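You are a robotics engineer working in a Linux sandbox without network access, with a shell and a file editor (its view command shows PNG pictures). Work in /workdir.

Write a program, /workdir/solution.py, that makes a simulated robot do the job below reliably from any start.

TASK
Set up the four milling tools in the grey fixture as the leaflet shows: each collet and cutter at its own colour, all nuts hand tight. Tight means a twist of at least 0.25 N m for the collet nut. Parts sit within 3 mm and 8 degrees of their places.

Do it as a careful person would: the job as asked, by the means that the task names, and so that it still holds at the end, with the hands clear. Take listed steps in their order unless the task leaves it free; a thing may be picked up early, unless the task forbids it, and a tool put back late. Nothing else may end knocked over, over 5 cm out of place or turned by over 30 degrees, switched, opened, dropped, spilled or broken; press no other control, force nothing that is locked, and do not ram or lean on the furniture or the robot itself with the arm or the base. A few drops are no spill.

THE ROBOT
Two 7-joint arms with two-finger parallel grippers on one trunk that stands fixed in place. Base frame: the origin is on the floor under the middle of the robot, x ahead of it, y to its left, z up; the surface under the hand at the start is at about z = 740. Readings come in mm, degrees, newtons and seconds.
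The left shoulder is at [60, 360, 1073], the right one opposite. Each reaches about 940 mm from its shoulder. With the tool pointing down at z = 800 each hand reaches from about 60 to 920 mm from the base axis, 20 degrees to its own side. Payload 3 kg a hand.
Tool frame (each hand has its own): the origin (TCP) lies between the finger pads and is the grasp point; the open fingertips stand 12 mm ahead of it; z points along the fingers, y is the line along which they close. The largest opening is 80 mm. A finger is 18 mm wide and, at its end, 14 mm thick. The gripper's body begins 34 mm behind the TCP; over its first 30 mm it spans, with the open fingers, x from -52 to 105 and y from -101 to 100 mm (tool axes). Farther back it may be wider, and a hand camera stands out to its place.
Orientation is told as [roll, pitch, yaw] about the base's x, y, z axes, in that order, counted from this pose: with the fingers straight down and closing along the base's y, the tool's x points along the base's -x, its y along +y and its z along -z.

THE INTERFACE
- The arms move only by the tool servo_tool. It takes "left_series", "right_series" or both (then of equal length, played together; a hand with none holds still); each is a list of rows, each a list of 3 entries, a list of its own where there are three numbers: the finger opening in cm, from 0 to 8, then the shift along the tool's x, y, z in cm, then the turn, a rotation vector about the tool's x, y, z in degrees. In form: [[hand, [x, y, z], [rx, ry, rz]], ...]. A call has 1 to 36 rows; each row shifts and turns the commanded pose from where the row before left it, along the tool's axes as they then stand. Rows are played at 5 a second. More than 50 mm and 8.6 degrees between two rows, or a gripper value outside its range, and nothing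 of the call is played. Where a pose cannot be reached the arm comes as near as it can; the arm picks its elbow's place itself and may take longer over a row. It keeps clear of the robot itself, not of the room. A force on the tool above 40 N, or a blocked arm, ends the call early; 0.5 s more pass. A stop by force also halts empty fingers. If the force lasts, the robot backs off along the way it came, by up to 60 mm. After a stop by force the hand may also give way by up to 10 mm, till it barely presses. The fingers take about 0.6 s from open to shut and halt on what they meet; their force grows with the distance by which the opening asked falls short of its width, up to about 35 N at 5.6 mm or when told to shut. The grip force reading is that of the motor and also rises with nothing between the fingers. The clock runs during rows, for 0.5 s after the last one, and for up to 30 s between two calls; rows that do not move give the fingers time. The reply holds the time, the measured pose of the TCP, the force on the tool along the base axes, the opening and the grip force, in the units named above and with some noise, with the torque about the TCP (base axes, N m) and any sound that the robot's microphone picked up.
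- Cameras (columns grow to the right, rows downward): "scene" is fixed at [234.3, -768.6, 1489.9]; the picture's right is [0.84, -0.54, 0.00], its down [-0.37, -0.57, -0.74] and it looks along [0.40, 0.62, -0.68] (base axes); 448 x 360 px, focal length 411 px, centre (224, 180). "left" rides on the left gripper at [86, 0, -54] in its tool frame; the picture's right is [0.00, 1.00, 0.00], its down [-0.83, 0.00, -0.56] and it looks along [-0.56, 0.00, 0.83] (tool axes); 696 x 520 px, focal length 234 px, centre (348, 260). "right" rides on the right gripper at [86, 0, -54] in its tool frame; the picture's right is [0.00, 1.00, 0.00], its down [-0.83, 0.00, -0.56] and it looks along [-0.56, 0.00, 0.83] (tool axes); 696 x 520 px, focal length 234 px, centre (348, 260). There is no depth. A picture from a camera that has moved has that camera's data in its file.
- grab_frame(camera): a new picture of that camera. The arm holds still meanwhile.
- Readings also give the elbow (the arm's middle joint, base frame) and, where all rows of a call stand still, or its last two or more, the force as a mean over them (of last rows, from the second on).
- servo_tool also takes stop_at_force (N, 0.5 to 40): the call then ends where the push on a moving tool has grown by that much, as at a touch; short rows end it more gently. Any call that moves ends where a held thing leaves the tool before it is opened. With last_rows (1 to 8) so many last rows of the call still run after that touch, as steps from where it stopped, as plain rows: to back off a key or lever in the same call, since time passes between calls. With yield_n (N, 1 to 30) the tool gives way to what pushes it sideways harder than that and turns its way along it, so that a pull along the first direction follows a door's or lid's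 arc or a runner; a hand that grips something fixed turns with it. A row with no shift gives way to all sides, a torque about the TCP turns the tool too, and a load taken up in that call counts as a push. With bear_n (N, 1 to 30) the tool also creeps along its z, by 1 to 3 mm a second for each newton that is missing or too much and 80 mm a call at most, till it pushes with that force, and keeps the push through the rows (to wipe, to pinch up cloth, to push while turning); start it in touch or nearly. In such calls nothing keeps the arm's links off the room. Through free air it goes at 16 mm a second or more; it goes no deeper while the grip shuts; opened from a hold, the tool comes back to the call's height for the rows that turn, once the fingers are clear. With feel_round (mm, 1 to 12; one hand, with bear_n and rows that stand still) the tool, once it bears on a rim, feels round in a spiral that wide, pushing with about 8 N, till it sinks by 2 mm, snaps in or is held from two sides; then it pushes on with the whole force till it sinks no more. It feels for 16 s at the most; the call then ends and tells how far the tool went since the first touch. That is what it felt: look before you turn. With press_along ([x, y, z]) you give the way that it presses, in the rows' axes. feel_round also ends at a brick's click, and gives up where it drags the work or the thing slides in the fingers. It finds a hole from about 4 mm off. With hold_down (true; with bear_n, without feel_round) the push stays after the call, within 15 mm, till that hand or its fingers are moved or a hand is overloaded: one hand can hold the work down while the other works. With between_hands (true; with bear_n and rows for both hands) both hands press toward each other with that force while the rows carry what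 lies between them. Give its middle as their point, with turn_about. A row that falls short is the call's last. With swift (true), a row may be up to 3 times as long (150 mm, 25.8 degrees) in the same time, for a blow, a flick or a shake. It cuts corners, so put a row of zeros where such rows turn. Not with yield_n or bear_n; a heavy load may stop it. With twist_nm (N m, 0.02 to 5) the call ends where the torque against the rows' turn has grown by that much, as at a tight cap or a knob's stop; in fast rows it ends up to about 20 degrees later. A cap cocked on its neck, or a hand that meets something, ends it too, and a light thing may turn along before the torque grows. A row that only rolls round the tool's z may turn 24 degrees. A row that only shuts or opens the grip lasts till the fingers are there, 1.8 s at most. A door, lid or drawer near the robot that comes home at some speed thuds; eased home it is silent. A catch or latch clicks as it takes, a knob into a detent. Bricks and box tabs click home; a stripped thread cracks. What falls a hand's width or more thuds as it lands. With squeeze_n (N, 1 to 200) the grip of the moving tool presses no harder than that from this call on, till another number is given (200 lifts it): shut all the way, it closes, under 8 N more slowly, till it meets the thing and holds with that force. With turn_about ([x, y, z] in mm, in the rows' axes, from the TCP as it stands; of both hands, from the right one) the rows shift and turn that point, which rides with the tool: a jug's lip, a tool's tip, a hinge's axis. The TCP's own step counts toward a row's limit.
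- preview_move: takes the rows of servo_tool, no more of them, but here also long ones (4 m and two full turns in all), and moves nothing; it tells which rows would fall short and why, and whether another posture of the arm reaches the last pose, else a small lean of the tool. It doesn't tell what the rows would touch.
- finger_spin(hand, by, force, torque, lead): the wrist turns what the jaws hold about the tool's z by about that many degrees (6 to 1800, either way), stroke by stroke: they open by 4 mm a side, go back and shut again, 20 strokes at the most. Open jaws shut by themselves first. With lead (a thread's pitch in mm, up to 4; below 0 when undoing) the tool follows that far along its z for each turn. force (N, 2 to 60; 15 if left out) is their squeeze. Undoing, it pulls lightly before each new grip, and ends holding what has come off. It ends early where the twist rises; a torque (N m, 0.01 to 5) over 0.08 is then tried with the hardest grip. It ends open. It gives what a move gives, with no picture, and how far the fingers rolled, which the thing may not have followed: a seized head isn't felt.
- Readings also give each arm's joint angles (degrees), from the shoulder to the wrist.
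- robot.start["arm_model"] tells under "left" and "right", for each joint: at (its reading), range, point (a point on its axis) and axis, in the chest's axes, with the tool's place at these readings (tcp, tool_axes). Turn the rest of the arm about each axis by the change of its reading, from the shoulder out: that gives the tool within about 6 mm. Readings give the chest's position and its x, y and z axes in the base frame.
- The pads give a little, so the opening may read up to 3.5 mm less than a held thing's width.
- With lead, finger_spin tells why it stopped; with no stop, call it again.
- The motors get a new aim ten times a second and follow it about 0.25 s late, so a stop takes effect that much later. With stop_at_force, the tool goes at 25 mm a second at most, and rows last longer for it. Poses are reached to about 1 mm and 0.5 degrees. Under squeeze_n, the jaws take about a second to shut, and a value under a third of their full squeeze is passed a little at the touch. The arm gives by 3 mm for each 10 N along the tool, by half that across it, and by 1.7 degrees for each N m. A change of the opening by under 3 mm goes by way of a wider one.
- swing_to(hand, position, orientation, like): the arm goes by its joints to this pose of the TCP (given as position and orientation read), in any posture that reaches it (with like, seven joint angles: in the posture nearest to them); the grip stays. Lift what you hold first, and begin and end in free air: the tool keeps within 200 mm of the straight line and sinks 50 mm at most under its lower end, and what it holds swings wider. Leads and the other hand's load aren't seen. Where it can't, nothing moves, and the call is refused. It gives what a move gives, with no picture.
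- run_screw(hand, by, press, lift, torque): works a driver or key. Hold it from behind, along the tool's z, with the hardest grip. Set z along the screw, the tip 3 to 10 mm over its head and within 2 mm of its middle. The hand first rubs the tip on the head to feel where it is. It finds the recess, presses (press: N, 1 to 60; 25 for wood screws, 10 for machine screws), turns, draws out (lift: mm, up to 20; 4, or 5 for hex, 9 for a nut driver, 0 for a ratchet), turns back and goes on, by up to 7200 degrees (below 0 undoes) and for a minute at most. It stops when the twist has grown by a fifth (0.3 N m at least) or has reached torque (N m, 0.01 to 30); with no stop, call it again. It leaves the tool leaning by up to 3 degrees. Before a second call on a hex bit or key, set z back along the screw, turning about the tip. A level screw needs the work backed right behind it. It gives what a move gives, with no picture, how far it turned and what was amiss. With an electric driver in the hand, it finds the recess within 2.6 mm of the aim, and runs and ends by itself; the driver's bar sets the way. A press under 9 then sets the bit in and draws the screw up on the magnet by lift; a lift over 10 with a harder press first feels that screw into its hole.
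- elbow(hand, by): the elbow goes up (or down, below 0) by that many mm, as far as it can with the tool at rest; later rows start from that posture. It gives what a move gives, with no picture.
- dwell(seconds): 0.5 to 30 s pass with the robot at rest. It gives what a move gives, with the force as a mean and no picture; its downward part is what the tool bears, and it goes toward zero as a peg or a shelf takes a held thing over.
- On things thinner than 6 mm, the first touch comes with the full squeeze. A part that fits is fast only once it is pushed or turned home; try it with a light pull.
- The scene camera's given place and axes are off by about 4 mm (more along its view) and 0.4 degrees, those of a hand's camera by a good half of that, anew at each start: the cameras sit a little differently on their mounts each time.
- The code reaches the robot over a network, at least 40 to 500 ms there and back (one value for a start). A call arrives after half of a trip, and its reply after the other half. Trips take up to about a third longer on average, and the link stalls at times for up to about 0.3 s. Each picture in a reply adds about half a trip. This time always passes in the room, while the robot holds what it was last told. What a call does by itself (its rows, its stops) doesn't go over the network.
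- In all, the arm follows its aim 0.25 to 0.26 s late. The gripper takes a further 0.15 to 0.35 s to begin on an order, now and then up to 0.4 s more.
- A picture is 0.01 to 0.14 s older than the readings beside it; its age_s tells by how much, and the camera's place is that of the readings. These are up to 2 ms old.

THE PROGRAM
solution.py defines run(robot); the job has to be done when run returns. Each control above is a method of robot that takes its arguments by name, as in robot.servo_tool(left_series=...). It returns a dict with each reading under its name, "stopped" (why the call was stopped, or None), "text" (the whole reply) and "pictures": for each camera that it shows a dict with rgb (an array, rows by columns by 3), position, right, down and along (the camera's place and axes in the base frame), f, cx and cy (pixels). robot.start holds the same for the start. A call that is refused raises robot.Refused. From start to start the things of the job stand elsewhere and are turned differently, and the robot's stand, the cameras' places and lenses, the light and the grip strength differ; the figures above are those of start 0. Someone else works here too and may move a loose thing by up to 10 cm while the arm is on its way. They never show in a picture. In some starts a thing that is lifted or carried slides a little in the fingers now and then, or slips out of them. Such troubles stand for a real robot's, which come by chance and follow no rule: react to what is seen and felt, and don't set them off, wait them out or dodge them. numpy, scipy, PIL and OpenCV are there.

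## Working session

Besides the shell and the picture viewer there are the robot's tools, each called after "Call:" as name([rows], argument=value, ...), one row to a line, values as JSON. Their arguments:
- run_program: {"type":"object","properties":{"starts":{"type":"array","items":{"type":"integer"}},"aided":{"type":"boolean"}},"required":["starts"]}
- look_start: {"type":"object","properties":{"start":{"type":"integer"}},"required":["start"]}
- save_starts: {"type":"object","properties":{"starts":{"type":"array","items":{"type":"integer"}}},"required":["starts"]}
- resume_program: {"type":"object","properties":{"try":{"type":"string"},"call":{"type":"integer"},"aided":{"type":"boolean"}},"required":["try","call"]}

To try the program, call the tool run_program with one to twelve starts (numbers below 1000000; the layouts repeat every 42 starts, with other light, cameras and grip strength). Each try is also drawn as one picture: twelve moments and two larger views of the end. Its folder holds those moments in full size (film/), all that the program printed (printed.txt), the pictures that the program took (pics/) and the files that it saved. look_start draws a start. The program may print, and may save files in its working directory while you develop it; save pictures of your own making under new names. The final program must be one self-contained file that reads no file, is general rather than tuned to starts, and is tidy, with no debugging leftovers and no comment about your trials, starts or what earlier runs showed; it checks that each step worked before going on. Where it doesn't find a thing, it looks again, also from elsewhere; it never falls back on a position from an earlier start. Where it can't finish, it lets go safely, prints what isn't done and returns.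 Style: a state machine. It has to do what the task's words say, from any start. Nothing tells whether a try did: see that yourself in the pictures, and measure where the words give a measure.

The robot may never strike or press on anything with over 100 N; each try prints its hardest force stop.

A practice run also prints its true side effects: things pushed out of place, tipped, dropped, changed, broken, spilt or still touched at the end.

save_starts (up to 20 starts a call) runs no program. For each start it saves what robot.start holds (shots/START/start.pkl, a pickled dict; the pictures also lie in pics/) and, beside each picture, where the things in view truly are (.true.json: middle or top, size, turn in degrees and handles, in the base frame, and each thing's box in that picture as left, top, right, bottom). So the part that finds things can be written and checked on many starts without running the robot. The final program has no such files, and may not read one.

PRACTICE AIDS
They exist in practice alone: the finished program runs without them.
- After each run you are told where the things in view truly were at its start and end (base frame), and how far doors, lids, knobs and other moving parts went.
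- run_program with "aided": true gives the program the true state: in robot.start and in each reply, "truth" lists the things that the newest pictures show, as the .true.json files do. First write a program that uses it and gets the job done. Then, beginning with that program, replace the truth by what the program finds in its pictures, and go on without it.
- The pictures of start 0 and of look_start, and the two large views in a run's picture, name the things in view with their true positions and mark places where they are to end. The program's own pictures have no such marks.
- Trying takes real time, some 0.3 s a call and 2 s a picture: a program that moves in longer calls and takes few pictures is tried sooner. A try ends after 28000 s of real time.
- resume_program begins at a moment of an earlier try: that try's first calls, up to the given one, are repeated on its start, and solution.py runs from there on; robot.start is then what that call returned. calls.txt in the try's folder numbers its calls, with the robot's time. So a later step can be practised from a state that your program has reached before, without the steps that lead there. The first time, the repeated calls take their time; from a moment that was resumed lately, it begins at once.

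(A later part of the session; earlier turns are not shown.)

```bash
cd /workdir && cat src/a_base.py src/b_shapes.py src/c_arm.py
```

```text
"""Sets up four milling tools in the fixture: holders, collets, cutters, then nuts.

Lengths are in mm and angles in degrees, in the robot's base frame unless said otherwise.
"""
from collections import Counter
from contextlib import suppress
from dataclasses import dataclass, field, replace
from enum import Enum, IntEnum, auto
from functools import cache
from itertools import product

import cv2
import numpy as np
from scipy import ndimage
from scipy.spatial.transform import Rotation

# ---------------------------------------------------------------- geometry

TABLE = 740.0
UP = np.array([0.0, 0.0, 1.0])
FINGERS_DOWN = np.diag([-1.0, 1.0, -1.0])


class Setback(Exception):
    """A step did not work out; the state machine looks again and carries on."""


def unit(v):
    v = np.asarray(v, float)
    return v / np.maximum(np.linalg.norm(v, axis=-1, keepdims=True), 1e-9)


def turned(vector):
    """The rotation matrix of a rotation vector."""
    return Rotation.from_rotvec(vector, degrees=True).as_matrix()


def turn_between(a, b):
    """The rotation vector that leads from axes a to axes b."""
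    return Rotation.from_matrix(b @ np.swapaxes(a, -1, -2)).as_rotvec(degrees=True)


def angle_between(a, b):
    return np.degrees(np.arccos(np.clip(np.sum(a * b, axis=-1), -1, 1)))


def heading(yaw, rise=0.0):
    yaw, rise = np.radians(yaw), np.radians(rise)
    return np.array([np.cos(yaw) * np.cos(rise), np.sin(yaw) * np.cos(rise), np.sin(rise)])


def axes_along(axis):
    """Axes whose z is the given direction."""
    x = unit(np.cross([0, 1, 0] if abs(axis[2]) > 0.7 else UP, axis))
    return np.stack([x, np.cross(axis, x), axis], axis=1)


def tool_axes(yaw, lean=0.0):
    """The tool pointing down, leant about its closing line (camera up above 0), then turned."""
    angles = np.stack(np.broadcast_arrays(yaw, lean), axis=-1)
    return Rotation.from_euler("ZY", angles, degrees=True).as_matrix() @ FINGERS_DOWN


def circle(count):
    """Level directions, evenly spread."""
    angles = np.linspace(0, 2 * np.pi, count, endpoint=False)
    return np.column_stack([np.cos(angles), np.sin(angles), np.zeros(count)])


def grid(*ranges):
    """All combinations of the given values, one a row."""
    return np.stack(np.meshgrid(*ranges, indexing="ij"), axis=-1).reshape(-1, len(ranges)).astype(float)


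# ---------------------------------------------------------------- shapes

class Look(IntEnum):
    """What a surface looks like in a picture."""
    RED = 0
    YELLOW = auto()
    GREEN = auto()
    BLUE = auto()
    GOLD = auto()
    WOOD = auto()
    PAPER = auto()
    BENCH = auto()
    STEEL = auto()
    BLACK = auto()
    GREY = auto()
    NOT_WOOD = auto()
    ANY = auto()


COLOURS = (Look.RED, Look.YELLOW, Look.GREEN, Look.BLUE)


@dataclass
class Solid:
    """A box (size: half its width and depth) or a rod (size: its radius at either end)."""
    centre: np.ndarray
    axes: np.ndarray
    half_length: float
    size: tuple
    is_rod: bool
    look: Look

    @classmethod
    def box(cls, low, high, look=Look.ANY):
        half = np.subtract(high, low) / 2
        return cls(low + half, np.eye(3), half[2], tuple(half[:2]), False, look)

    @classmethod
    def rod(cls, low, high, radii, y=0.0):
        return cls(np.array([0, y, (low + high) / 2]), np.eye(3), (high - low) / 2, radii, True, Look.ANY)

    def moved(self, origin, axes):
        return replace(self, centre=origin + axes @ self.centre, axes=axes @ self.axes)

    def ends(self):
        """The outlines of its two end faces."""
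        if self.is_rod:
            rims = np.multiply.outer(self.size, circle(16))
        else:
            rims = np.stack([grid([-1, 1], [-1, 1], [0]) * [*self.size, 0]] * 2)
        return self.centre + (rims + np.multiply.outer([[-1], [1]], UP * self.half_length)) @ self.axes.T

    def distance(self, points):
        x, y, z = ((points - self.centre) @ self.axes).T
        if self.is_rod:
            gaps = [np.hypot(x, y) - np.interp(z, [-self.half_length, self.half_length], self.size)]
        else:
            gaps = [np.abs(x) - self.size[0], np.abs(y) - self.size[1]]
        gaps = np.array(gaps + [np.abs(z) - self.half_length])
        return np.sqrt((np.maximum(gaps, 0) ** 2).sum(axis=0)) + np.minimum(gaps.max(axis=0), 0)


def distance(solids, points, cap):
    """How far the points are from the solids, counted up to cap."""
    flat = points.reshape(-1, 3)
    gap = np.full(len(flat), float(cap))
    x, y, z = flat.T.copy()
    for solid in solids:
        corners = solid.ends().reshape(-1, 3)
        low, high = corners.min(axis=0) - cap, corners.max(axis=0) + cap
        near = np.flatnonzero((z < high[2]) & (x > low[0]) & (x < high[0]) & (y > low[1]) & (y < high[1]))
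        if len(near):
            gap[near] = np.minimum(gap[near], solid.distance(flat[near]))
    return gap.reshape(points.shape[:-1])


def line(start, end, spacing=5.0):
    """Points along an edge, each with the edge's direction."""
    step = np.subtract(end, start, dtype=float)
    n = int(np.ceil(np.linalg.norm(step) / spacing))
    return np.hstack([start + np.outer(np.arange(n) + 0.5, step / n), np.tile(unit(step), (n, 1))])


def rim(centre, radius, count):
    return np.hstack([centre + radius * circle(count), np.cross(UP, circle(count))])


def rectangle(xs, ys, z, spacing=5.0):
    corners = grid(xs, ys, [z])[[0, 1, 3, 2, 0]]
    return np.vstack([line(a, b, spacing) for a, b in zip(corners, corners[1:])])


def patch(points, look, normals=UP):
    """Points on a surface, each with its normal and its look."""
    return np.column_stack([points[:, :3], np.broadcast_to(normals, (len(points), 3)), np.full(len(points), look)])


@dataclass(eq=False)
class Shape:
    """A thing in its own frame: what it fills, how it looks, and how it can rest."""
    name: str
    solids: list
    skin: np.ndarray
    edges: np.ndarray
    mark: tuple                  # its most telling spot: place, look and radius
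    rests: tuple = ((0, 0),)     # tilt of its z, and height of its origin above what bears it

    def outline(self, eye):
        return self.edges


@dataclass(eq=False)
class Lathe(Shape):
    """A part that is round about its z."""
    profile: np.ndarray = None   # height and radius, from the foot round the outside to the top
    stands: bool = False         # whether it is safe upright on the bench
    grips: tuple = ()            # holds across it: height, width, how far past the axis the pads must reach, cost
    pinches: tuple = ()          # holds along it: height, width and the TCP's distance from the axis

    @classmethod
    def of(cls, name, faces, **more):
        """Faces are the profile's corners, each with the look of the face that ends there."""
        profile = np.array([face[:2] for face in faces], float)
        solids, skin = [], []
        for (z0, r0), (z1, r1), (_, _, look) in zip(profile, profile[1:], faces[1:]):
            if z1 > z0:
                solids.append(Solid.rod(z0, z1, (r0, r1)))
            if look is not None:
                share = np.tile([0.2, 0.8, 0.5], 4)[:, None]
                points = circle(12) * (r0 + (r1 - r0) * share) + UP * (z0 + (z1 - z0) * share)
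                skin.append(patch(points, look, unit(circle(12) * (z1 - z0) - UP * (r1 - r0))))
        edges = np.vstack([rim(UP * z, r, int(12 + r)) for z, r in profile if r > 0])
        return cls(name, solids, np.vstack(skin), edges, profile=profile, **more)

    @property
    def foot(self):
        return self.profile[0, 0]

    @property
    def top(self):
        return self.profile[-1, 0]

    @property
    def hull(self):
        """Points all round it."""
        return np.vstack([solid.ends().reshape(-1, 3)[::2] for solid in self.solids])

    def outline(self, eye):
        """Its rims and its contour, as far as it does not hide them itself."""
        edges = [self.edges]
        for (z0, r0), (z1, r1) in zip(self.profile, self.profile[1:]):
            spread = (r0 + (r1 - r0) * (eye[2] - z0) / max(z1 - z0, 1e-6)) / max(np.hypot(*eye[:2]), 1e-6)
            if z1 > z0 and abs(spread) < 1:
                for sign in (-1, 1):
                    out = heading(np.degrees(np.arctan2(eye[1], eye[0]) + sign * np.arccos(spread)))
                    edges.append(line(out * r0 + UP * z0, out * r1 + UP * z1, 2.0))
        edges = np.vstack(edges)
        rays = edges[:, None, :3] + unit(eye - edges[:, :3])[:, None] * np.geomspace(1.5, 70, 16)[:, None]
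        radius = np.interp(rays[..., 2], *self.profile[1:-1].T, left=0, right=0)
        return edges[(np.hypot(rays[..., 0], rays[..., 1]) > radius - 0.2).all(axis=1)]


@dataclass(eq=False)
class Body:
    """A shape at a place."""
    shape: Shape
    origin: np.ndarray
    axes: np.ndarray
    grade: float = 0.0           # how well the pictures bear it out

    @property
    def axis(self):
        return self.axes[:, 2]

    @property
    def solids(self):
        return [solid.moved(self.origin, self.axes) for solid in self.shape.solids]

    def at(self, points):
        return self.origin + np.asarray(points, float) @ self.axes.T

    def within(self, place, axes):
        """The body as seen from a frame."""
        return replace(self, origin=(self.origin - place) @ axes, axes=axes.T @ self.axes)

    def carried(self, place, axes):
        """The body that is given in a frame, with that frame at this pose."""
        return replace(self, origin=place + axes @ self.origin, axes=axes @ self.axes)


def solids_of(bodies):
    return [solid for body in bodies for solid in body.solids]


# ---------------------------------------------------------------- the things of the job

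SOCKETS = dict(zip(COLOURS, (135.6, 45.2, -45.2, -135.6)))
PLATE_TOP, SOCKET_TOP, KEY_TOP = 11.6, 79.5, 88.0
HOLE_FLOOR = 6.0
BENCH = np.array([[-385, 480], [-660, 660]])   # its extent about the fixture, which is bolted to it


def fixture_shape():
    solids = [Solid.box((-60, -190, 0), (44, 190, PLATE_TOP), Look.GREY), Solid.box((-20, -209, 0), (4, 209, 9))]
    skin, edges = [], [rectangle((-60, 44), (-190, 190), PLATE_TOP, 8)]
    for colour, y in SOCKETS.items():
        top = np.array([0, y, SOCKET_TOP])
        solids += [Solid.rod(PLATE_TOP, SOCKET_TOP, (30.4, 30.4), y),
                   Solid.box(top + [-8, -30.5, 0], (8, y + 30.5, KEY_TOP)),
                   Solid.box((-57, y - 31, PLATE_TOP), (-35, y + 31, PLATE_TOP + 0.1), colour)]
        skin += [patch(grid([-51, -41], y + np.array([-25, -18, 18, 25]), [PLATE_TOP]), colour),
                 patch(top + 24 * circle(4), Look.STEEL)]
        rims = np.vstack([rim(top, 30.4, 48), rim(top, 17.3, 32)])
        edges += [rims[np.abs(rims[:, 0]) > 12], rectangle((-56, -36), (y - 30, y + 30), PLATE_TOP)]
    mark = ((-46, SOCKETS[Look.YELLOW], PLATE_TOP), Look.YELLOW, 20)
    return Shape("fixture", solids, np.vstack(skin), np.vstack(edges), mark)


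def wooden_shape(name, x, y, height):
    def border(margin):
        return rectangle((-x - margin, x + margin), (-y - margin, y + margin), height, 25)

    skin = [patch(border(-4), Look.WOOD), patch(border(-18), Look.WOOD), patch(border(8), Look.NOT_WOOD)]
    return Shape(name, [Solid.box((-x, -y, 0), (x, y, height), Look.WOOD)], np.vstack(skin),
                 rectangle((-x, x), (-y, y), height, 8), ((0, 0, height), Look.WOOD, 50))


def leaflet_shape():
    face = turned([0, 20, 0])
    solids = [Solid.box((0, -212, 0), (90, 212, 284)).moved(np.zeros(3), face)]
    skin = [patch(grid([0], np.linspace(-200, 200, 15), [12, 110, 125]) @ face.T, Look.PAPER),
            patch(grid([-12, -30], np.linspace(-200, 200, 15), [0]), Look.BENCH),
            patch(grid([0, 15, 30], [-240, -225, 225, 240], [0]), Look.BENCH)]
    edges = [line((0, -210, 0), (0, 210, 0), 10)] + [line((0, y, 0), face @ (0, y, 150), 8) for y in (-210, 210)]
    return Shape("leaflet", solids, np.vstack(skin), np.vstack(edges), ((55, 0, 15), Look.PAPER, 60))


def collet_shape(colour, bore):
    faces = [(-17, bore, None), (-17, 9, Look.STEEL), (9.5, 11.9, None), (17, 12, colour), (17, bore + 1.3, colour)]
    return Lathe.of(f"{colour.name.lower()} collet", faces, mark=((0, 0, 14), colour, 10),
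                    rests=((0, 17), (84, 11), (180, 17)), stands=True, grips=((18, 24, 6, 0), (0, 22, 3.5, 1)),
                    pinches=((0, 34, 5), (0, 34, 9)))


def cutter_shape(colour, shank, head):
    """The head is the profile of the cutting end."""
    faces = [(-35, 0, None), (-35, shank - 0.6, None), (-34.2, shank, None), (5, shank, None), (10.3, shank, colour),
             (11.5, shank, None), *[(z, r, Look.GOLD if r > 5 else None) for z, r in head], (head[-1][0], 0, None)]
    width = 2 * max(r for _, r in head)
    return Lathe.of(f"{colour.name.lower()} cutter", faces, mark=((0, 0, 20), Look.GOLD, 6),
                    rests=((0, 35), (87, width / 2 - 0.8)), grips=((20, width, 3.5, 0),))


FIXTURE = fixture_shape()
CARRIER, BLOCK = wooden_shape("carrier", 90, 90, 70), wooden_shape("block", 120, 55, 20)
CARRIER_HOLES = grid([-47.5, 47.5], [-47.5, 47.5], [64])    # where a holder's origin is when it stands in one
FURNITURE = (CARRIER, BLOCK, leaflet_shape())
HOLDER = Lathe.of(
    "tool holder",
    [(-58, 0, None), (-58, 3.3, None), (-55.5, 5.4, None), (-50.2, 5.2, Look.BLACK), (-46.6, 3.5, None),
     (-42.2, 8.7, None), (6.2, 15.8, Look.STEEL), (6.2, 24.6, Look.BLACK), (21.8, 24.6, Look.BLACK),
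     (21.8, 15.9, Look.BLACK), (43.3, 15.9, Look.STEEL), (58, 15.1, Look.STEEL), (58, 12.3, Look.STEEL)],
    mark=((0, 0, 13), Look.BLACK, 16), rests=((90, 23), (74, 21), (0, 58), (180, 58)),
    grips=((41, 32, 12, 0), (50, 31, 12, 4), (14, 49, 3.5, 1), (-8, 28, 7, 1), (-20, 25, 12, 4)),
    pinches=((14, 16, 30),))
NUT = Lathe.of(
    "collet nut",
    [(-12.5, 16, None), (-12.5, 20.8, Look.BLACK), (10, 20.7, Look.BLACK), (12.5, 18.3, None), (12.5, 8.9, Look.STEEL)],
    mark=((0, 0, 12), Look.STEEL, 20), rests=((0, 12.5), (90, 21), (180, 12.5)),
    stands=True, grips=((11, 42, 9, 0), (0, 42, 6, 1), (-11, 42, 9, 2)))
SHANKS = dict(zip(COLOURS, (3, 4, 5, 6)))
HEADS = dict(zip(COLOURS, ([(13.5, 4.4), (22, 6), (26.6, 5.6), (31, 2.6)], [(14.3, 6.7), (20.5, 7), (36, 1.9)],
                           [(13.5, 5.7), (35, 5.7)], [(14.3, 7.8), (33, 7.4)])))
COLLETS = {colour: collet_shape(colour, SHANKS[colour]) for colour in COLOURS}
CUTTERS = {colour: cutter_shape(colour, SHANKS[colour], HEADS[colour]) for colour in COLOURS}


# ---------------------------------------------------------------- the hand

def loft(near, far, spacing):
    """Points on a tapered block, given its two end faces as (x from, x to, y from, y to, z)."""
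    near, far = np.array(near, float), np.array(far, float)
    levels = np.linspace(0, 1, int(np.ceil(abs(far[4] - near[4]) / spacing)) + 1)
    points = []
    for share in levels:
        x0, x1, y0, y1, z = near + (far - near) * share
        face = grid(*[np.linspace(a, b, int(np.ceil((b - a) / spacing)) + 1) for a, b in ((x0, x1), (y0, y1))], [z])
        border = np.isin(face[:, 0], (x0, x1)) | np.isin(face[:, 1], (y0, y1))
        points.append(face[border | (share == 0)])
    return np.vstack(points)


FINGER = (loft((-9, 9, 0, 14, 12), (-9, 9, 0, 16, -8), 7), loft((-9, 9, 3, 16, -8), (-10.5, 10.5, 8, 26, -36), 10))


def fingers(opening, pieces=FINGER):
    """Points on both fingers in the tool's frame, for one opening or many."""
    finger = np.vstack(pieces) + np.multiply.outer(opening, [[0, 0.5, 0]])
    return np.concatenate([finger, finger * [1, -1, 1]], axis=-2)


HAND = np.vstack([loft((-16, 16, -101, 101, -35), (-32, 32, -101, 101, -98), 16),
                  loft((-52, -29, -16, 16, -40), (-52, -29, -16, 16, -88), 16),
                  loft((71, 106, -15, 15, -47), (71, 106, -15, 15, -85), 12),
                  loft((40, 72, -8, 8, -72), (25, 57, -8, 8, -92), 16),
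                  grid([0], [0], [-105, -130, -160]).repeat(16, axis=0) + np.tile(46 * circle(16), (3, 1)),
                  loft((-35, 35, -90, -45, -108), (-35, 35, -90, -45, -150), 25)])


# ---------------------------------------------------------------- arms

class Linkage:
    """The kinematics of one arm, for many postures at a time."""

    REST = np.array([0.0, 20.0, 0.0, 100.0, 0.0, 60.0, -45.0])
    HOME = np.array([0.0, -5.0, 0.0, 115.0, 0.0, 70.0, 0.0])
    STIFFNESS = np.array([0.1, 0.1, 1.0, 0.0, 0.4, 0.1, 0.05])
    STRAIGHT_ELBOW = 35.0
    ACROSS_CHEST = 72.0
    LEVER = 300.0

    def __init__(self, model, chest):
        self.zero = np.array(model["at"])
        self.low, self.high = (np.array(model["range"]) + [7, -7]).T
        self.low[3], self.high[0] = self.STRAIGHT_ELBOW, self.ACROSS_CHEST
        self.points = np.array(model["point"]) + chest
        self.lines = unit(model["axis"])
        self.tcp = np.array(model["tcp"]) + chest
        self.axes = Rotation.from_matrix(np.array(model["tool_axes"]).T).as_matrix()

    def forward(self, q):
        """The TCP, the tool's axes, and each joint's point and direction."""
        angle = np.radians(q - self.zero)[:, :, None, None]
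        turn, shift = np.tile(np.eye(3), (len(q), 1, 1)), np.zeros((len(q), 3))
        points, lines = [], []
        for j, (point, line) in enumerate(zip(self.points, self.lines)):
            points.append(turn @ point + shift)
            lines.append(turn @ line)
            k = np.cross(np.eye(3), line)
            turn = turn @ (np.eye(3) + np.sin(angle[:, j]) * k + (1 - np.cos(angle[:, j])) * (k @ k))
            shift = points[-1] - turn @ point
        return turn @ self.tcp + shift, turn @ self.axes, np.stack(points, 1), np.stack(lines, 1)

    def pose(self, posture):
        return tuple(column[0] for column in self.forward(posture[None])[:2])

    def roll(self, q):
        """How far postures have the tool rolled about its z from the middle of the wrist's range."""
        return (q[..., 6] - self.REST[6]) * np.sign(self.lines[6] @ self.axes[:, 2])

    def solve(self, place, axes, q, rounds, relax=0):
        """Postures for the poses, starting from q, and which of them get there."""
        for i in range(rounds):
            tcp, now, points, lines = self.forward(q)
            error = np.hstack([(place - tcp) / self.LEVER, np.radians(turn_between(now, axes))])
            jac = np.concatenate([np.cross(lines, tcp[:, None] - points) / self.LEVER, lines], axis=2)
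            pull = np.radians(self.REST - q) * self.STIFFNESS * (0.3 if i < relax else 0.0)
            step = pull
            for _ in range(2):
                wanted = error - np.einsum("nji,nj->ni", jac, pull)
                gram = np.einsum("nji,njk->nik", jac, jac) + 1e-3 * np.eye(6)
                step = pull + (jac @ np.linalg.solve(gram, wanted[..., None]))[..., 0]
                stuck = ((q <= self.low) & (step < 0)) | ((q >= self.high) & (step > 0))
                jac, pull = jac * ~stuck[..., None], pull * ~stuck
            step = np.degrees(step)
            step /= np.maximum(1, np.abs(step).max(axis=1, keepdims=True) / 25)
            q = np.clip(q + step, self.low, self.high)
        tcp, now = self.forward(q)[:2]
        near = np.linalg.norm(place - tcp, axis=1) < 0.7
        return q, near & (np.linalg.norm(turn_between(now, axes), axis=1) < 0.3)

    def postures(self, place, axes):
        """An easy posture for each pose, and which of the poses can be reached."""
        seeds = np.tile(self.REST, (len(place), 1))
        reach = place - self.points[0]
        seeds[:, 0] = np.degrees(np.arctan2(reach[:, 1], reach[:, 0])) * np.sign(self.lines[0, 2])
        best, gap = seeds.copy(), np.full(len(place), np.inf)
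        for roll in np.linspace(self.low[6], self.high[6], 9):
            seeds[:, 6] = roll
            off = np.linalg.norm(turn_between(self.forward(seeds)[1], axes), axis=1)
            best[off < gap], gap = seeds[off < gap], np.minimum(off, gap)
        return self.solve(place, axes, best, 26, relax=16)

    def off_other_shoulder(self, q):
        """How far postures keep the wrist from the other arm's shoulder, seen from above."""
        return np.linalg.norm(self.forward(q)[2][:, 5, :2] - self.points[0, :2] * [1, -1], axis=1)

    def strain(self, q):
        """How awkward postures are: near the joints' ends, or with the elbow swung out."""
        room = np.minimum(q - self.low, self.high - q)
        return (np.maximum(0, 1 - room / 20) ** 2).sum(axis=1) * 2 + (q[:, 2] / 50) ** 2


class Arm:
    """One arm with its gripper and camera."""

    PARK = np.array([-45.0, -10.0, 0.0, 125.0, 0.0, 65.0, -45.0])
    STOPS = {"stop_at_force", "twist_nm", "feel_round"}

    def __init__(self, robot, side):
        self.robot, self.side = robot, side
        self.reply = robot.start
        self.linkage = Linkage(robot.start["arm_model"][side], np.array(robot.start["chest position"]))
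        self.opening = min(80.0, self.reading("gripper_width"))
        self.mount_error = np.zeros(6)
        self.refused = []            # postures that it would not go to

    def reading(self, name):
        return np.array(self.reply[f"{self.side}_{name}"], float)

    @property
    def place(self):
        return self.reading("position")

    @property
    def axes(self):
        return Rotation.from_euler("xyz", self.reading("orientation"), degrees=True).as_matrix() @ FINGERS_DOWN

    @property
    def posture(self):
        return self.reading("joint angles")

    @property
    def width(self):
        return float(self.reading("gripper_width"))

    def call(self, control, **arguments):
        """Use one of the robot's controls; returns why it was stopped, if a stop was asked for."""
        try:
            self.reply = getattr(self.robot, control)(**arguments)
        except self.robot.Refused as refusal:
            if "like" in arguments:
                self.refused.append(np.array(arguments["like"]))
            raise Setback(f"{control} was refused: {refusal}") from refusal
        if self.reply["stopped"] and not self.STOPS & arguments.keys():
            raise Setback(f"the {self.side} arm was stopped: {self.reply['stopped']}")
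        return self.reply["stopped"]

    def play(self, steps, **options):
        """Play (shift, turn) steps along the tool's axes."""
        rows = [[float(self.opening) / 10, [float(v) / 10 for v in shift], [float(v) for v in turn]]
                for shift, turn in steps]
        for i in range(0, len(rows), 36):
            stopped = self.call("servo_tool", **{f"{self.side}_series": rows[i:i + 36]}, **options)
            if stopped:
                return stopped
        return None

    def hold_still(self, rows=1, **options):
        return self.play([(np.zeros(3), np.zeros(3))] * rows, **options)

    def set_fingers(self, opening):
        self.opening = min(80.0, opening)
        self.hold_still()

    def glide(self, place, axes=None, step=30.0, **options):
        """Move the tool along a straight line, by so many mm a row."""
        start = self.axes
        shift = place - self.place
        turn = np.zeros(3) if axes is None else start.T @ turn_between(start, axes)
        n = int(max(1, np.ceil(np.linalg.norm(shift) / step), np.ceil(np.linalg.norm(turn) / 8)))
        return self.play([((start @ turned(turn * i / n)).T @ shift / n, turn / n) for i in range(n)], **options)

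    def roll(self, by, step, wait=1, **options):
        """Wait so many rows, then roll the tool about its z by so many degrees a row."""
        n = int(np.ceil(abs(by) / step))
        return self.play([(np.zeros(3), np.zeros(3))] * wait + [(np.zeros(3), UP * by / n)] * n, **options)

    def rise(self, by):
        self.glide(self.place + UP * by, step=15)

    def settle(self, place, axes, within=0.5):
        """Go to a pose close by, and take out what is left of the error."""
        for _ in range(4):
            if np.linalg.norm(place - self.place) < within and np.linalg.norm(turn_between(self.axes, axes)) < 0.6:
                return
            self.glide(place, axes, step=15)
        if np.linalg.norm(place - self.place) > 3:
            raise Setback(f"the {self.side} arm falls short")

    def swing(self, q):
        """Go to a posture by the joints, in legs short enough to keep near the straight way."""
        start = self.posture
        legs = int(np.ceil(np.abs((q - start) * [1, 1, 1, 1, 1, 1, 0.4]).max() / 60))
        for i in range(1, legs + 1):
            via = start + (q - start) * i / legs
            place, axes = self.linkage.pose(via)
            angles = Rotation.from_matrix(axes @ FINGERS_DOWN).as_euler("xyz", degrees=True)
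            self.call("swing_to", hand=self.side, position=place.tolist(), orientation=angles.tolist(),
                      like=via.tolist())

    def shyness(self, q):
        """A cost for postures like those that were refused."""
        return sum(12 * np.exp(-np.sum((q - refused)[:, :6] ** 2, axis=1) / 35 ** 2) for refused in self.refused)

    def shoot(self):
        self.hold_still()
        return Shot(self, self.robot.grab_frame(camera=self.side)["pictures"][self.side])
```

```bash
cd /workdir && cat src/e_plan.py
```

```text
# ---------------------------------------------------------------- planning

HOVER = 70.0
NARROW, WIDE = 7.0, 16.0        # how much wider than a part the fingers open
CAMERA = np.array([86.0, 0.0, -54.0])
FOREARM = np.array([[0, 0], [0, 70], [80, 60], [160, 50], [220, 0], [300, 0]])   # from the wrist: up it, and aside
YAWS = np.arange(0, 360, 10)


@dataclass
class Poses:
    """Poses of the tool to choose from, each with the width of what it grips, its kind of hold and its cost."""
    places: np.ndarray
    axes: np.ndarray
    widths: np.ndarray
    holds: np.ndarray
    costs: np.ndarray
    openings: np.ndarray = None
    postures: np.ndarray = None

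    def __len__(self):
        return len(self.costs)

    def __getitem__(self, which):
        return Poses(*(None if column is None else column[which] for column in vars(self).values()))

    def __add__(self, other):
        pairs = zip(vars(self).values(), vars(other).values())
        return Poses(*(np.concatenate(pair) for pair in pairs if pair[0] is not None))

    def charged(self, costs):
        """The poses that are still possible with these costs added, the cheapest first."""
        costs = self.costs + costs
        return replace(self, costs=costs)[np.argsort(costs)[:np.isfinite(costs).sum()]]

    def under(self, budget):
        return self[self.costs < budget]

    def from_above(self, most_lean):
        """The poses with the fingers pointing down enough, and closing level enough."""
        lean, askew = angle_between(self.axes[:, :, 2], -UP), np.abs(angle_between(self.axes[:, :, 1], UP) - 90)
        costs = (lean / 45) ** 2 + (np.maximum(lean - 58, 0) / 4) ** 2 + (askew / 15) ** 2
        return self.charged(np.where((lean < most_lean) & (askew < 41), costs, np.inf))

    def carry(self, points):
        return self.places[:, None] + points @ np.swapaxes(self.axes, 1, 2)

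    @property
    def least(self):
        return self.costs.min(initial=np.inf)


def crowding(gap, need, easy):
    """The cost of a gap: endless under what is needed, and fading as it widens."""
    return np.where(gap < need, np.inf, 5 * np.exp((need - np.maximum(gap, need)) / easy))


def swept_gap(solids, points, cap):
    """For each set of points, the least gap to the solids on the way straight up."""
    gap = np.full(len(points), float(cap))
    for rise in (0, 12, 30, 55):
        free = gap > 0
        gap[free] = np.minimum(gap[free], distance(solids, points[free] + UP * rise, cap).min(axis=1))
    return gap


def arm_gap(linkage, postures, solids):
    """The least gap round the wrist and the forearm, taken as a cluster of balls."""
    _, axes, joints, lines = linkage.forward(postures)
    up_the_arm = lines[:, 4] * np.sign(np.sum(lines[:, 4] * (joints[:, 3] - joints[:, 5]), axis=1, keepdims=True))
    forearm = joints[:, 5:6] + FOREARM @ np.stack([up_the_arm, lines[:, 5]], axis=1)
    balls = np.concatenate([forearm, joints[:, 6:] - [[80], [125]] * axes[:, None, :, 2]], axis=1)
    return np.minimum(distance(solids, balls, 110), balls[..., 2] - TABLE).min(axis=1) - 56


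def with_room(poses, solids):
    """The poses at which the hand has room, each with the opening that suits it."""
    low = poses.carry(fingers(poses.widths + WIDE))[..., 2].min(axis=1) - TABLE
    poses = poses.charged(crowding(low, 0.8, 1))
    narrow, wide = (crowding(swept_gap(solids, poses.carry(fingers(poses.widths + slack)), 12), 1.5, 2.5)
                    for slack in (NARROW, WIDE))
    poses.openings = poses.widths + np.where(narrow + 0.6 < wide, NARROW, WIDE)
    poses = poses.charged(np.minimum(narrow + 0.6, wide))
    hand = poses.carry(HAND)
    return poses.charged(crowding(np.minimum(swept_gap(solids, hand, 30), hand[..., 2].min(axis=1) - TABLE), 4, 6))


def in_reach(arm, poses, solids):
    """The poses that the arm reaches, also from above, each with its posture."""
    linkage = arm.linkage
    poses = poses.charged(np.where(np.linalg.norm(poses.places - linkage.points[0], axis=1) < 990, 0, np.inf))
    if not len(poses):
        return poses
    poses.postures, reached = linkage.postures(poses.places, poses.axes)
    reached &= linkage.solve(poses.places + UP * HOVER, poses.axes, poses.postures, 8)[1]
    costs = linkage.strain(poses.postures) + crowding(arm_gap(linkage, poses.postures, solids), 8, 10)
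    costs += crowding(linkage.off_other_shoulder(poses.postures), 270, 12) + arm.shyness(poses.postures)
    return poses.charged(np.where(reached, costs, np.inf))


@cache
def holds_of(shape):
    """The ways to hold a part, as poses in its own frame; dearer where the camera sees a long part end on."""
    holds = []
    for (height, width, least, cost), slant, back in product(shape.grips, range(-150, 151, 10), (0, 4, 8, 11)):
        axes = tool_axes(0, slant)
        tcp = UP * height - unit(axes[:, 2] * [1, 1, 0]) * back
        bite = 12 * abs(axes[0, 2]) + 9 * abs(axes[2, 2]) - back
        pads = distance(shape.solids, tcp + fingers(width) @ axes.T, 5)
        hand = distance(shape.solids, tcp + HAND @ axes.T, 10)
        if pads.min() > -1.2 and hand.min() > 5 and (back == 0 or (abs(slant) > 25 and bite > least)):
            end_on = (unit(axes @ CAMERA)[2] ** 2 * (height - shape.foot) / 100) ** 2
            holds.append((tcp, axes, width, len(holds), cost + back / 4 + 3 * end_on))
    for (height, width, radius), roll in product(shape.pinches, (-90, 90)):
        axes = tool_axes(0, 90) @ turned(UP * roll)
        holds.append((UP * height - axes[:, 2] * radius, axes, width, len(holds), 4.0))
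    return Poses(*map(np.array, zip(*holds)))


def scoops_of(part):
    """Poses for taking a small lying part askew, just over what it lies on; it turns as the fingers shut."""
    axes, hull = tool_axes(*grid(YAWS, range(-30, 31, 15)).T), part.at(part.shape.hull)
    pad = grid(range(-9, 10, 3), [0], range(-8, 13, 2)) @ np.swapaxes(axes, 1, 2)
    heights = max(TABLE, hull[:, 2].min()) + 1.7 - pad[..., 2].min(axis=1)
    meets = np.exp(-((heights[:, None] + pad[..., 2] - part.origin[2]) / 3) ** 2) + 1e-9
    places = part.origin - np.einsum("nm,nmi->ni", meets / meets.sum(axis=1, keepdims=True), pad)
    places[:, 2] = heights
    widths, skew = np.ptp(hull @ axes[:, :, 1].T, axis=0), np.abs(axes[:, :, 1] @ part.axis)
    return Poses(places, axes, widths, -1 - np.arange(len(axes)), 6 + 4 * skew)[(skew > 0.67) & (widths < 73)]


def picks_of(part, solids):
    """The poses at which there is room to take a part, dearer where it is hidden from the camera above."""
    holds = holds_of(part.shape)
    poses = holds[np.tile(holds.holds, len(YAWS))]
    spins = (axes_along(part.axis) @ turned(np.outer(YAWS, UP))).repeat(len(holds), axis=0)
    poses.places, poses.axes = part.origin + np.einsum("nij,nj->ni", spins, poses.places), spins @ poses.axes
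    poses = with_room((poses + scoops_of(part)).from_above(61), solids)
    poses = poses.charged(np.where(swept_gap(part.solids, poses.carry(fingers(poses.openings)), 3) > 1, 0, np.inf))
    eyes = poses.carry(CAMERA[None]) + UP * HOVER
    marks = part.at(np.outer([part.shape.foot / 2, part.shape.top], UP))
    sight = np.linspace(marks + 0 * eyes, eyes, 16, axis=2)[:, :, 2:]
    return poses.charged(2.0 * (distance(solids, sight, 5).min(axis=2) < 0).mean(axis=1))


def tilting(axis, tilt):
    """The least turn that brings an axis to this angle from the vertical."""
    return turned(unit(np.cross(UP, axis) + [1e-9, 0, 0]) * (tilt - angle_between(axis, UP)))


def drops_of(arm, held, width, target, solids, budget=np.inf):
    """The poses at which the arm can bring a held part (given in the tool's frame) to a target."""
    axes = turned(np.outer(YAWS, UP)) @ tilting(FINGERS_DOWN @ held.axis, target.tilt) @ FINGERS_DOWN
    zeros, pointing_away = np.zeros(len(YAWS)), (axes @ held.axis)[:, 0] + np.sin(np.radians(target.tilt))
    poses = Poses(target.origin - axes @ held.origin, axes, width + zeros, zeros, target.cost + pointing_away)
    return in_reach(arm, with_room(poses.from_above(85).under(budget), solids).under(budget), solids)


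def route(arm, goal, solids, load):
    """The postures that lead from above the tool to above the goal, as low as is clear for the hand and its load."""
    linkage = arm.linkage
    points = np.vstack([HAND, fingers(max(arm.width, arm.opening)), load])
    for middle in ([], [linkage.HOME]):
        ends = np.array([arm.posture, goal])
        places, axes = linkage.forward(ends)[:2]
        for level in np.arange(places[:, 2].min(), 1200, 25):
            ends, reached = linkage.solve(np.maximum(places, [-np.inf, -np.inf, level]), axes, ends, 6)
            stops = [ends[0], *middle, ends[1]]
            way = np.vstack([np.linspace(a, b, int(np.abs(b - a).max() / 3) + 2) for a, b in zip(stops, stops[1:])])
            tcps, turns = linkage.forward(way)[:2]
            swept = tcps[:, None] + points @ np.swapaxes(turns, 1, 2)
            if (reached.all() and swept[..., 2].min() > TABLE + 90 and distance(solids, swept, 25).min() > 20
                    and arm_gap(linkage, way, solids).min() > 20):
                return stops
    raise Setback("there is no clear way for the arm")
```

```bash
cd /workdir && sed -n 1,300p src/f_job.py
```

```text
# ---------------------------------------------------------------- the job

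class State(Enum):
    """Each state is run by the method of Job that it names."""
    SURVEY = "survey"
    CHOOSE = "choose"
    PICK = "pick"
    PUT_DOWN = "put_down"
    INSERT = "insert"
    CHECK = "check"
    PRESS = "press"
    SEAT = "seat"
    TIGHTEN = "tighten"
    RECOVER = "recover"
    FINISH = "finish"
    DONE = None


@dataclass
class Step:
    """A step of the leaflet. Heights are those of the part's origin above the bench."""
    shapes: dict                 # by the station's colour
    mouth: float                 # where its foot meets the top of what is there
    caught: float                # lower than this it is safely in
    seated: float
    touch: float                 # the push that counts as a touch, in N
    probe: float                 # the opening at which the fingertips meet its top
    fasten: State                # what takes it down the last bit


STEPS = (Step(dict.fromkeys(COLOURS, HOLDER), 146, 92, 74, 8, 12, State.SEAT),
         Step(COLLETS, 149, 135, 125, 3, 8, State.PRESS),
         Step(CUTTERS, 177, 155, 143, 3, 0, State.PRESS),
         Step(dict.fromkeys(COLOURS, NUT), 192, 144, 134, 3, 28, State.TIGHTEN))
FULL_TWIST = 0.5                 # N m: what a nut is pulled up with, unless the fingers slip first
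PROOF_TWIST = 0.28               # N m: what it must then withstand without turning
EMPTY = 1.5                      # the opening under which nothing is between the fingers
FINGERTIP = 12.0                 # how far it stands ahead of the TCP

# Where each hand takes its pictures (x, y, z, yaw, lean): first round, and second round if something is missing.
VIEWS = ({"left": [(550, 340, 1000, 0, 15), (790, 340, 1000, 0, 0), (790, 110, 1000, 0, 0), (550, 110, 1000, 0, 15),
                   (680, 20, 960, 70, 10), (680, 20, 960, -70, 10), (720, 20, 960, 180, 10)],
          "right": [(550, -350, 1000, 0, 15), (550, -580, 1000, 0, 15), (790, -580, 1000, 0, 0),
                    (790, -350, 1000, 0, 0), (790, -120, 1000, 0, 0), (550, -120, 1000, 0, 15),
                    (680, -200, 960, -70, 10), (680, -200, 960, 70, 10), (720, -200, 960, 180, 10)]},
         {"left": [(430, 0, 970, 0, 15), (430, 230, 970, 0, 15), (660, 460, 970, -60, 10), (720, 240, 970, 180, 10),
                   (680, 200, 970, 70, 10)],
          "right": [(430, -230, 970, 0, 15), (430, -470, 970, 0, 15), (660, -660, 970, 60, 10),
                    (720, -430, 970, 180, 10), (680, -400, 970, -70, 10)]})


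@dataclass(eq=False)
class Station:
    """A socket of the fixture, with the parts that are in it."""
    colour: Look
    foot: np.ndarray
    parts: list = field(default_factory=list)
    done: int = 0                # how many of them are checked and fast
    tight: bool = False

    def seated(self, step):
        return Body(step.shapes[self.colour], self.foot + UP * step.seated, np.eye(3))


@dataclass
class Target:
    """Where a part is to go: into a station, or onto the bench."""
    origin: np.ndarray
    tilt: float = 0.0
    cost: float = 0.0
    station: Station = None


@dataclass
class Move:
    cost: float = np.inf
    part: Body = None
    arm: Arm = None
    pick: Poses = None
    target: Target = None

    def __bool__(self):
        return self.part is not None


class Bench:
    """What is known of the things on the bench, and what is best done next."""

    def __init__(self, arms):
        self.arms = arms
        self.fixture = None
        self.furniture = {}
        self.stations, self.loose = [], []
        self.within_reach = set()
        self.failed_picks = []

    def bodies(self, *without):
        fixed = [self.fixture] if self.fixture else []
        stacked = [part for station in self.stations for part in station.parts]
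        return [body for body in fixed + list(self.furniture.values()) + stacked + self.loose if body not in without]

    def solids(self, *without):
        return solids_of(self.bodies(*without))

    @property
    def stage(self):
        return min(station.done for station in self.stations)

    def wanted(self, stage):
        """The shapes that a stage still needs, and how many of each."""
        return Counter(STEPS[stage].shapes[station.colour] for station in self.stations if len(station.parts) <= stage)

    def find_fixture(self, shots):
        fixture = find_furniture(FIXTURE, shots, ((300, 950), (-700, 600)))
        if fixture:
            for shot in shots:
                shot.hide_behind(fixture.solids)
            self.fixture = fit(fixture, shots, FLAT, (8, 6, 4, 3, 2, 2), self.arms)
            self.stations = [Station(colour, self.fixture.at([0, y, 0])) for colour, y in SOCKETS.items()]

    def find_things(self, shots):
        """Find all that can move anew; returns whether nothing is missing."""
        if not self.fixture:
            self.find_fixture(shots)
        if not self.fixture:
            return False
        area = BENCH + self.fixture.origin[:2, None]
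        hints, earlier, self.loose, self.furniture = self.loose, self.furniture, [], {}
        for shape in FURNITURE:
            for shot in shots:
                shot.hide_behind(self.solids())
            body = find_furniture(shape, shots, area)
            if body:
                self.furniture[shape] = body
        complete = len(self.furniture) == len(FURNITURE)
        self.furniture = earlier | self.furniture
        if CARRIER in self.furniture:
            hints += [Body(HOLDER, hole, np.eye(3)) for hole in self.furniture[CARRIER].at(CARRIER_HOLES)]
        for stage in (0, 3, 1, 2):
            found = find_parts(self.wanted(stage), shots, self.bodies(), area, hints)
            complete &= len(found) == self.wanted(stage).total()
            self.loose += found
        return complete

    def review(self, body, shot, shift, turn, axes=np.eye(3), before=()):
        """A body's pose from a close shot, doubted by so much along and about the axes."""
        shot.hide_behind(self.solids(body) + solids_of(before))
        shift, turn = np.array(shift, float), np.array(turn, float)
        return fit(grope(body, [shot], shift, turn, axes), [shot], doubt(shift, turn, axes))

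    def sockets_for(self, part, arm):
        """The station that wants this part and is nearest to the arm's side."""
        step = STEPS[self.stage]
        free = [station for station in self.stations
                if len(station.parts) == self.stage and step.shapes[station.colour] is part.shape]
        station = min(free, key=lambda station: np.linalg.norm(station.foot - arm.linkage.points[0]))
        return [Target(station.foot + UP * (step.caught - 2), station=station)]

    def spots_for(self, part, arm):
        """Free places on the bench, handy for both arms, with the ways that the part may rest there."""
        near = self.fixture.origin[0] + BENCH[0, 0] + 90
        spots = grid(np.arange(max(near, 380), 640, 20), np.arange(-300, 301, 20), [TABLE])
        side = np.sign(arm.linkage.points[0, 1])
        costs = np.linalg.norm(spots[:, :2] - [470, 30 * side], axis=1) / 10 - distance(self.solids(part), spots, 110)
        now = 0 if part.shape.stands else angle_between(part.axis, UP)
        rests = [(tilt, height, abs(tilt - now) / 12) for tilt, height in part.shape.rests
                 if tilt < 180 and (tilt or part.shape.stands)]
        rests += [(tilt, -(part.shape.hull @ heading(0, 90 - tilt)).min(), 30) for tilt in (50, 110)]    # to topple
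        return [Target(spots[costs.argmin()] + UP * height, tilt, cost) for tilt, height, cost in rests]

    def picks(self, part, solids):
        """The ways to take a part, dearer where a like one has failed."""
        picks = picks_of(part, solids)
        for failed in self.failed_picks:
            apart = np.linalg.norm(picks.places - failed.places, axis=1) / 30
            apart = np.hypot(apart, angle_between(picks.axes[:, :, 2], failed.axes[:, 2]) / 25)
            along = np.sum(picks.axes[:, :, 1] * failed.axes[:, 1], axis=1) ** 2
            picks = picks.charged(4 * along * np.exp(-apart ** 2))
        return picks

    def best_move(self, parts, targets_for, arm_out):
        """The cheapest way to take one of the parts to one of its targets."""
        best = Move()
        for part in parts:
            solids = self.solids(part)
            with_space = self.picks(part, solids)
            for arm in self.arms:
                picks = in_reach(arm, with_space.charged(float(arm is not arm_out)).under(best.cost), solids)
                targets = targets_for(part, arm)
                for i, target in product(sorted(np.unique(picks.holds, return_index=True)[1]), targets):
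                    pick = picks[i]
                    if pick.costs + target.cost < best.cost:
                        held = part.within(pick.places, pick.axes)
                        drops = drops_of(arm, held, pick.widths, target, solids, best.cost - pick.costs)
                        if pick.costs + drops.least < best.cost:
                            best = Move(pick.costs + drops.least, part, arm, pick, target)
        return best

    def pick_cost(self, part, bodies):
        solids = solids_of(bodies)
        picks = picks_of(part, solids)
        return min(in_reach(arm, picks, solids).least for arm in self.arms)

    def stranded(self):
        """Parts of later stages that will be hard to get at once the tools stand in the way."""
        result = []
        for stage in range(self.stage + 1, len(STEPS)):
            tools = [station.seated(step) for station in self.stations for step in STEPS[:stage + 1]]
            for part in self.loose:
                if part.shape in self.wanted(stage) and part not in self.within_reach:
                    if self.pick_cost(part, [self.fixture, *self.furniture.values(), *tools]) < 6:
                        self.within_reach.add(part)
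                    else:
                        result.append(part)
        return result

    def in_the_way(self, parts):
        """The loose parts without which one of these could be taken."""
        return [other for part, other in product(parts, self.loose)
                if other is not part and np.linalg.norm(other.origin - part.origin) < 200
                and np.isfinite(self.pick_cost(part, self.bodies(part, other)))]

    def next_move(self, arm_out):
        """Bring a stranded part forward while that is easy; else fit a part; else move one, or what blocks it."""
        due = [part for part in self.loose if part.shape in self.wanted(self.stage)]
        early = self.best_move(self.stranded(), self.spots_for, arm_out)
        if early.cost < 6:
            return early
        direct = self.best_move(due, self.sockets_for, arm_out)
        if direct.cost < 10:
            return direct
        aside = self.best_move(due, self.spots_for, arm_out)
        if aside.cost + 6 < direct.cost:
            return aside
        return direct or self.best_move(self.in_the_way(due), self.spots_for, arm_out)


class Job:
    """The state machine."""

    MOST_SETBACKS = 14
    MOST_MOVES = 45
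    MOST_TRIES = 4

    def __init__(self, robot):
        self.arms = [Arm(robot, side) for side in ("left", "right")]
        self.bench = Bench(self.arms)
        self.arm = self.arms[0]      # the arm at work
        self.move = Move()
        self.station = None          # the station at work
        self.held = None             # the part in the hand, in the tool's frame
        self.proud = 0.0             # how far the station's newest part stands above its seat
        self.setbacks = self.moves = self.tries = 0

    def run(self):
        state = State.SURVEY
        while state is not State.DONE:
            try:
                state = getattr(self, state.value)()
            except Setback as setback:
                print(f"Setback in {state.value}: {setback}")
                self.setbacks += 1
                state = State.FINISH if self.setbacks > self.MOST_SETBACKS + 2 else State.RECOVER

    # -------- moving

    def travel(self, arm, posture, place=None, axes=None):
        """Take an arm to a posture, or to a pose straight above it, over all that is known."""
        if place is None:
            place, axes = arm.linkage.pose(posture)
        load = self.held.at(self.held.shape.hull) if self.held and arm is self.arm else np.zeros((0, 3))
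        goal = arm.linkage.solve(place[None], axes[None], posture[None], 8)[0][0]
        if np.abs(goal - arm.posture).max() > 20 or np.linalg.norm((place - arm.place)[:2]) > 15:
            start, *stops = route(arm, goal, self.bench.solids(), load)
            climb = arm.linkage.pose(start)[0][2] - arm.place[2]
            if climb > 3:
                arm.glide(arm.place + UP * climb)
            for stop in stops:
                arm.swing(stop)
        if np.linalg.norm(place - arm.place) > 3 or np.linalg.norm(turn_between(arm.axes, axes)) > 2:
            arm.glide(place, axes, step=20)

    def park(self, arm):
        if np.abs(arm.posture - Arm.PARK).max() > 15:
            self.travel(arm, Arm.PARK)

    def use(self, arm):
        for other in self.arms:
            if other is not arm:
                self.park(other)
        self.arm = arm

    def hover(self, pose, rise=HOVER):
        self.travel(self.arm, pose.postures, pose.places + UP * rise, pose.axes)

    def look_from(self, views):
        """Shots from those of the views that the arm at work reaches."""
        arm, views, shots = self.arm, np.array(views, float), []
        arm.set_fingers(80)
        postures, reached = arm.linkage.postures(views[:, :3], tool_axes(views[:, 3], views[:, 4]))
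```

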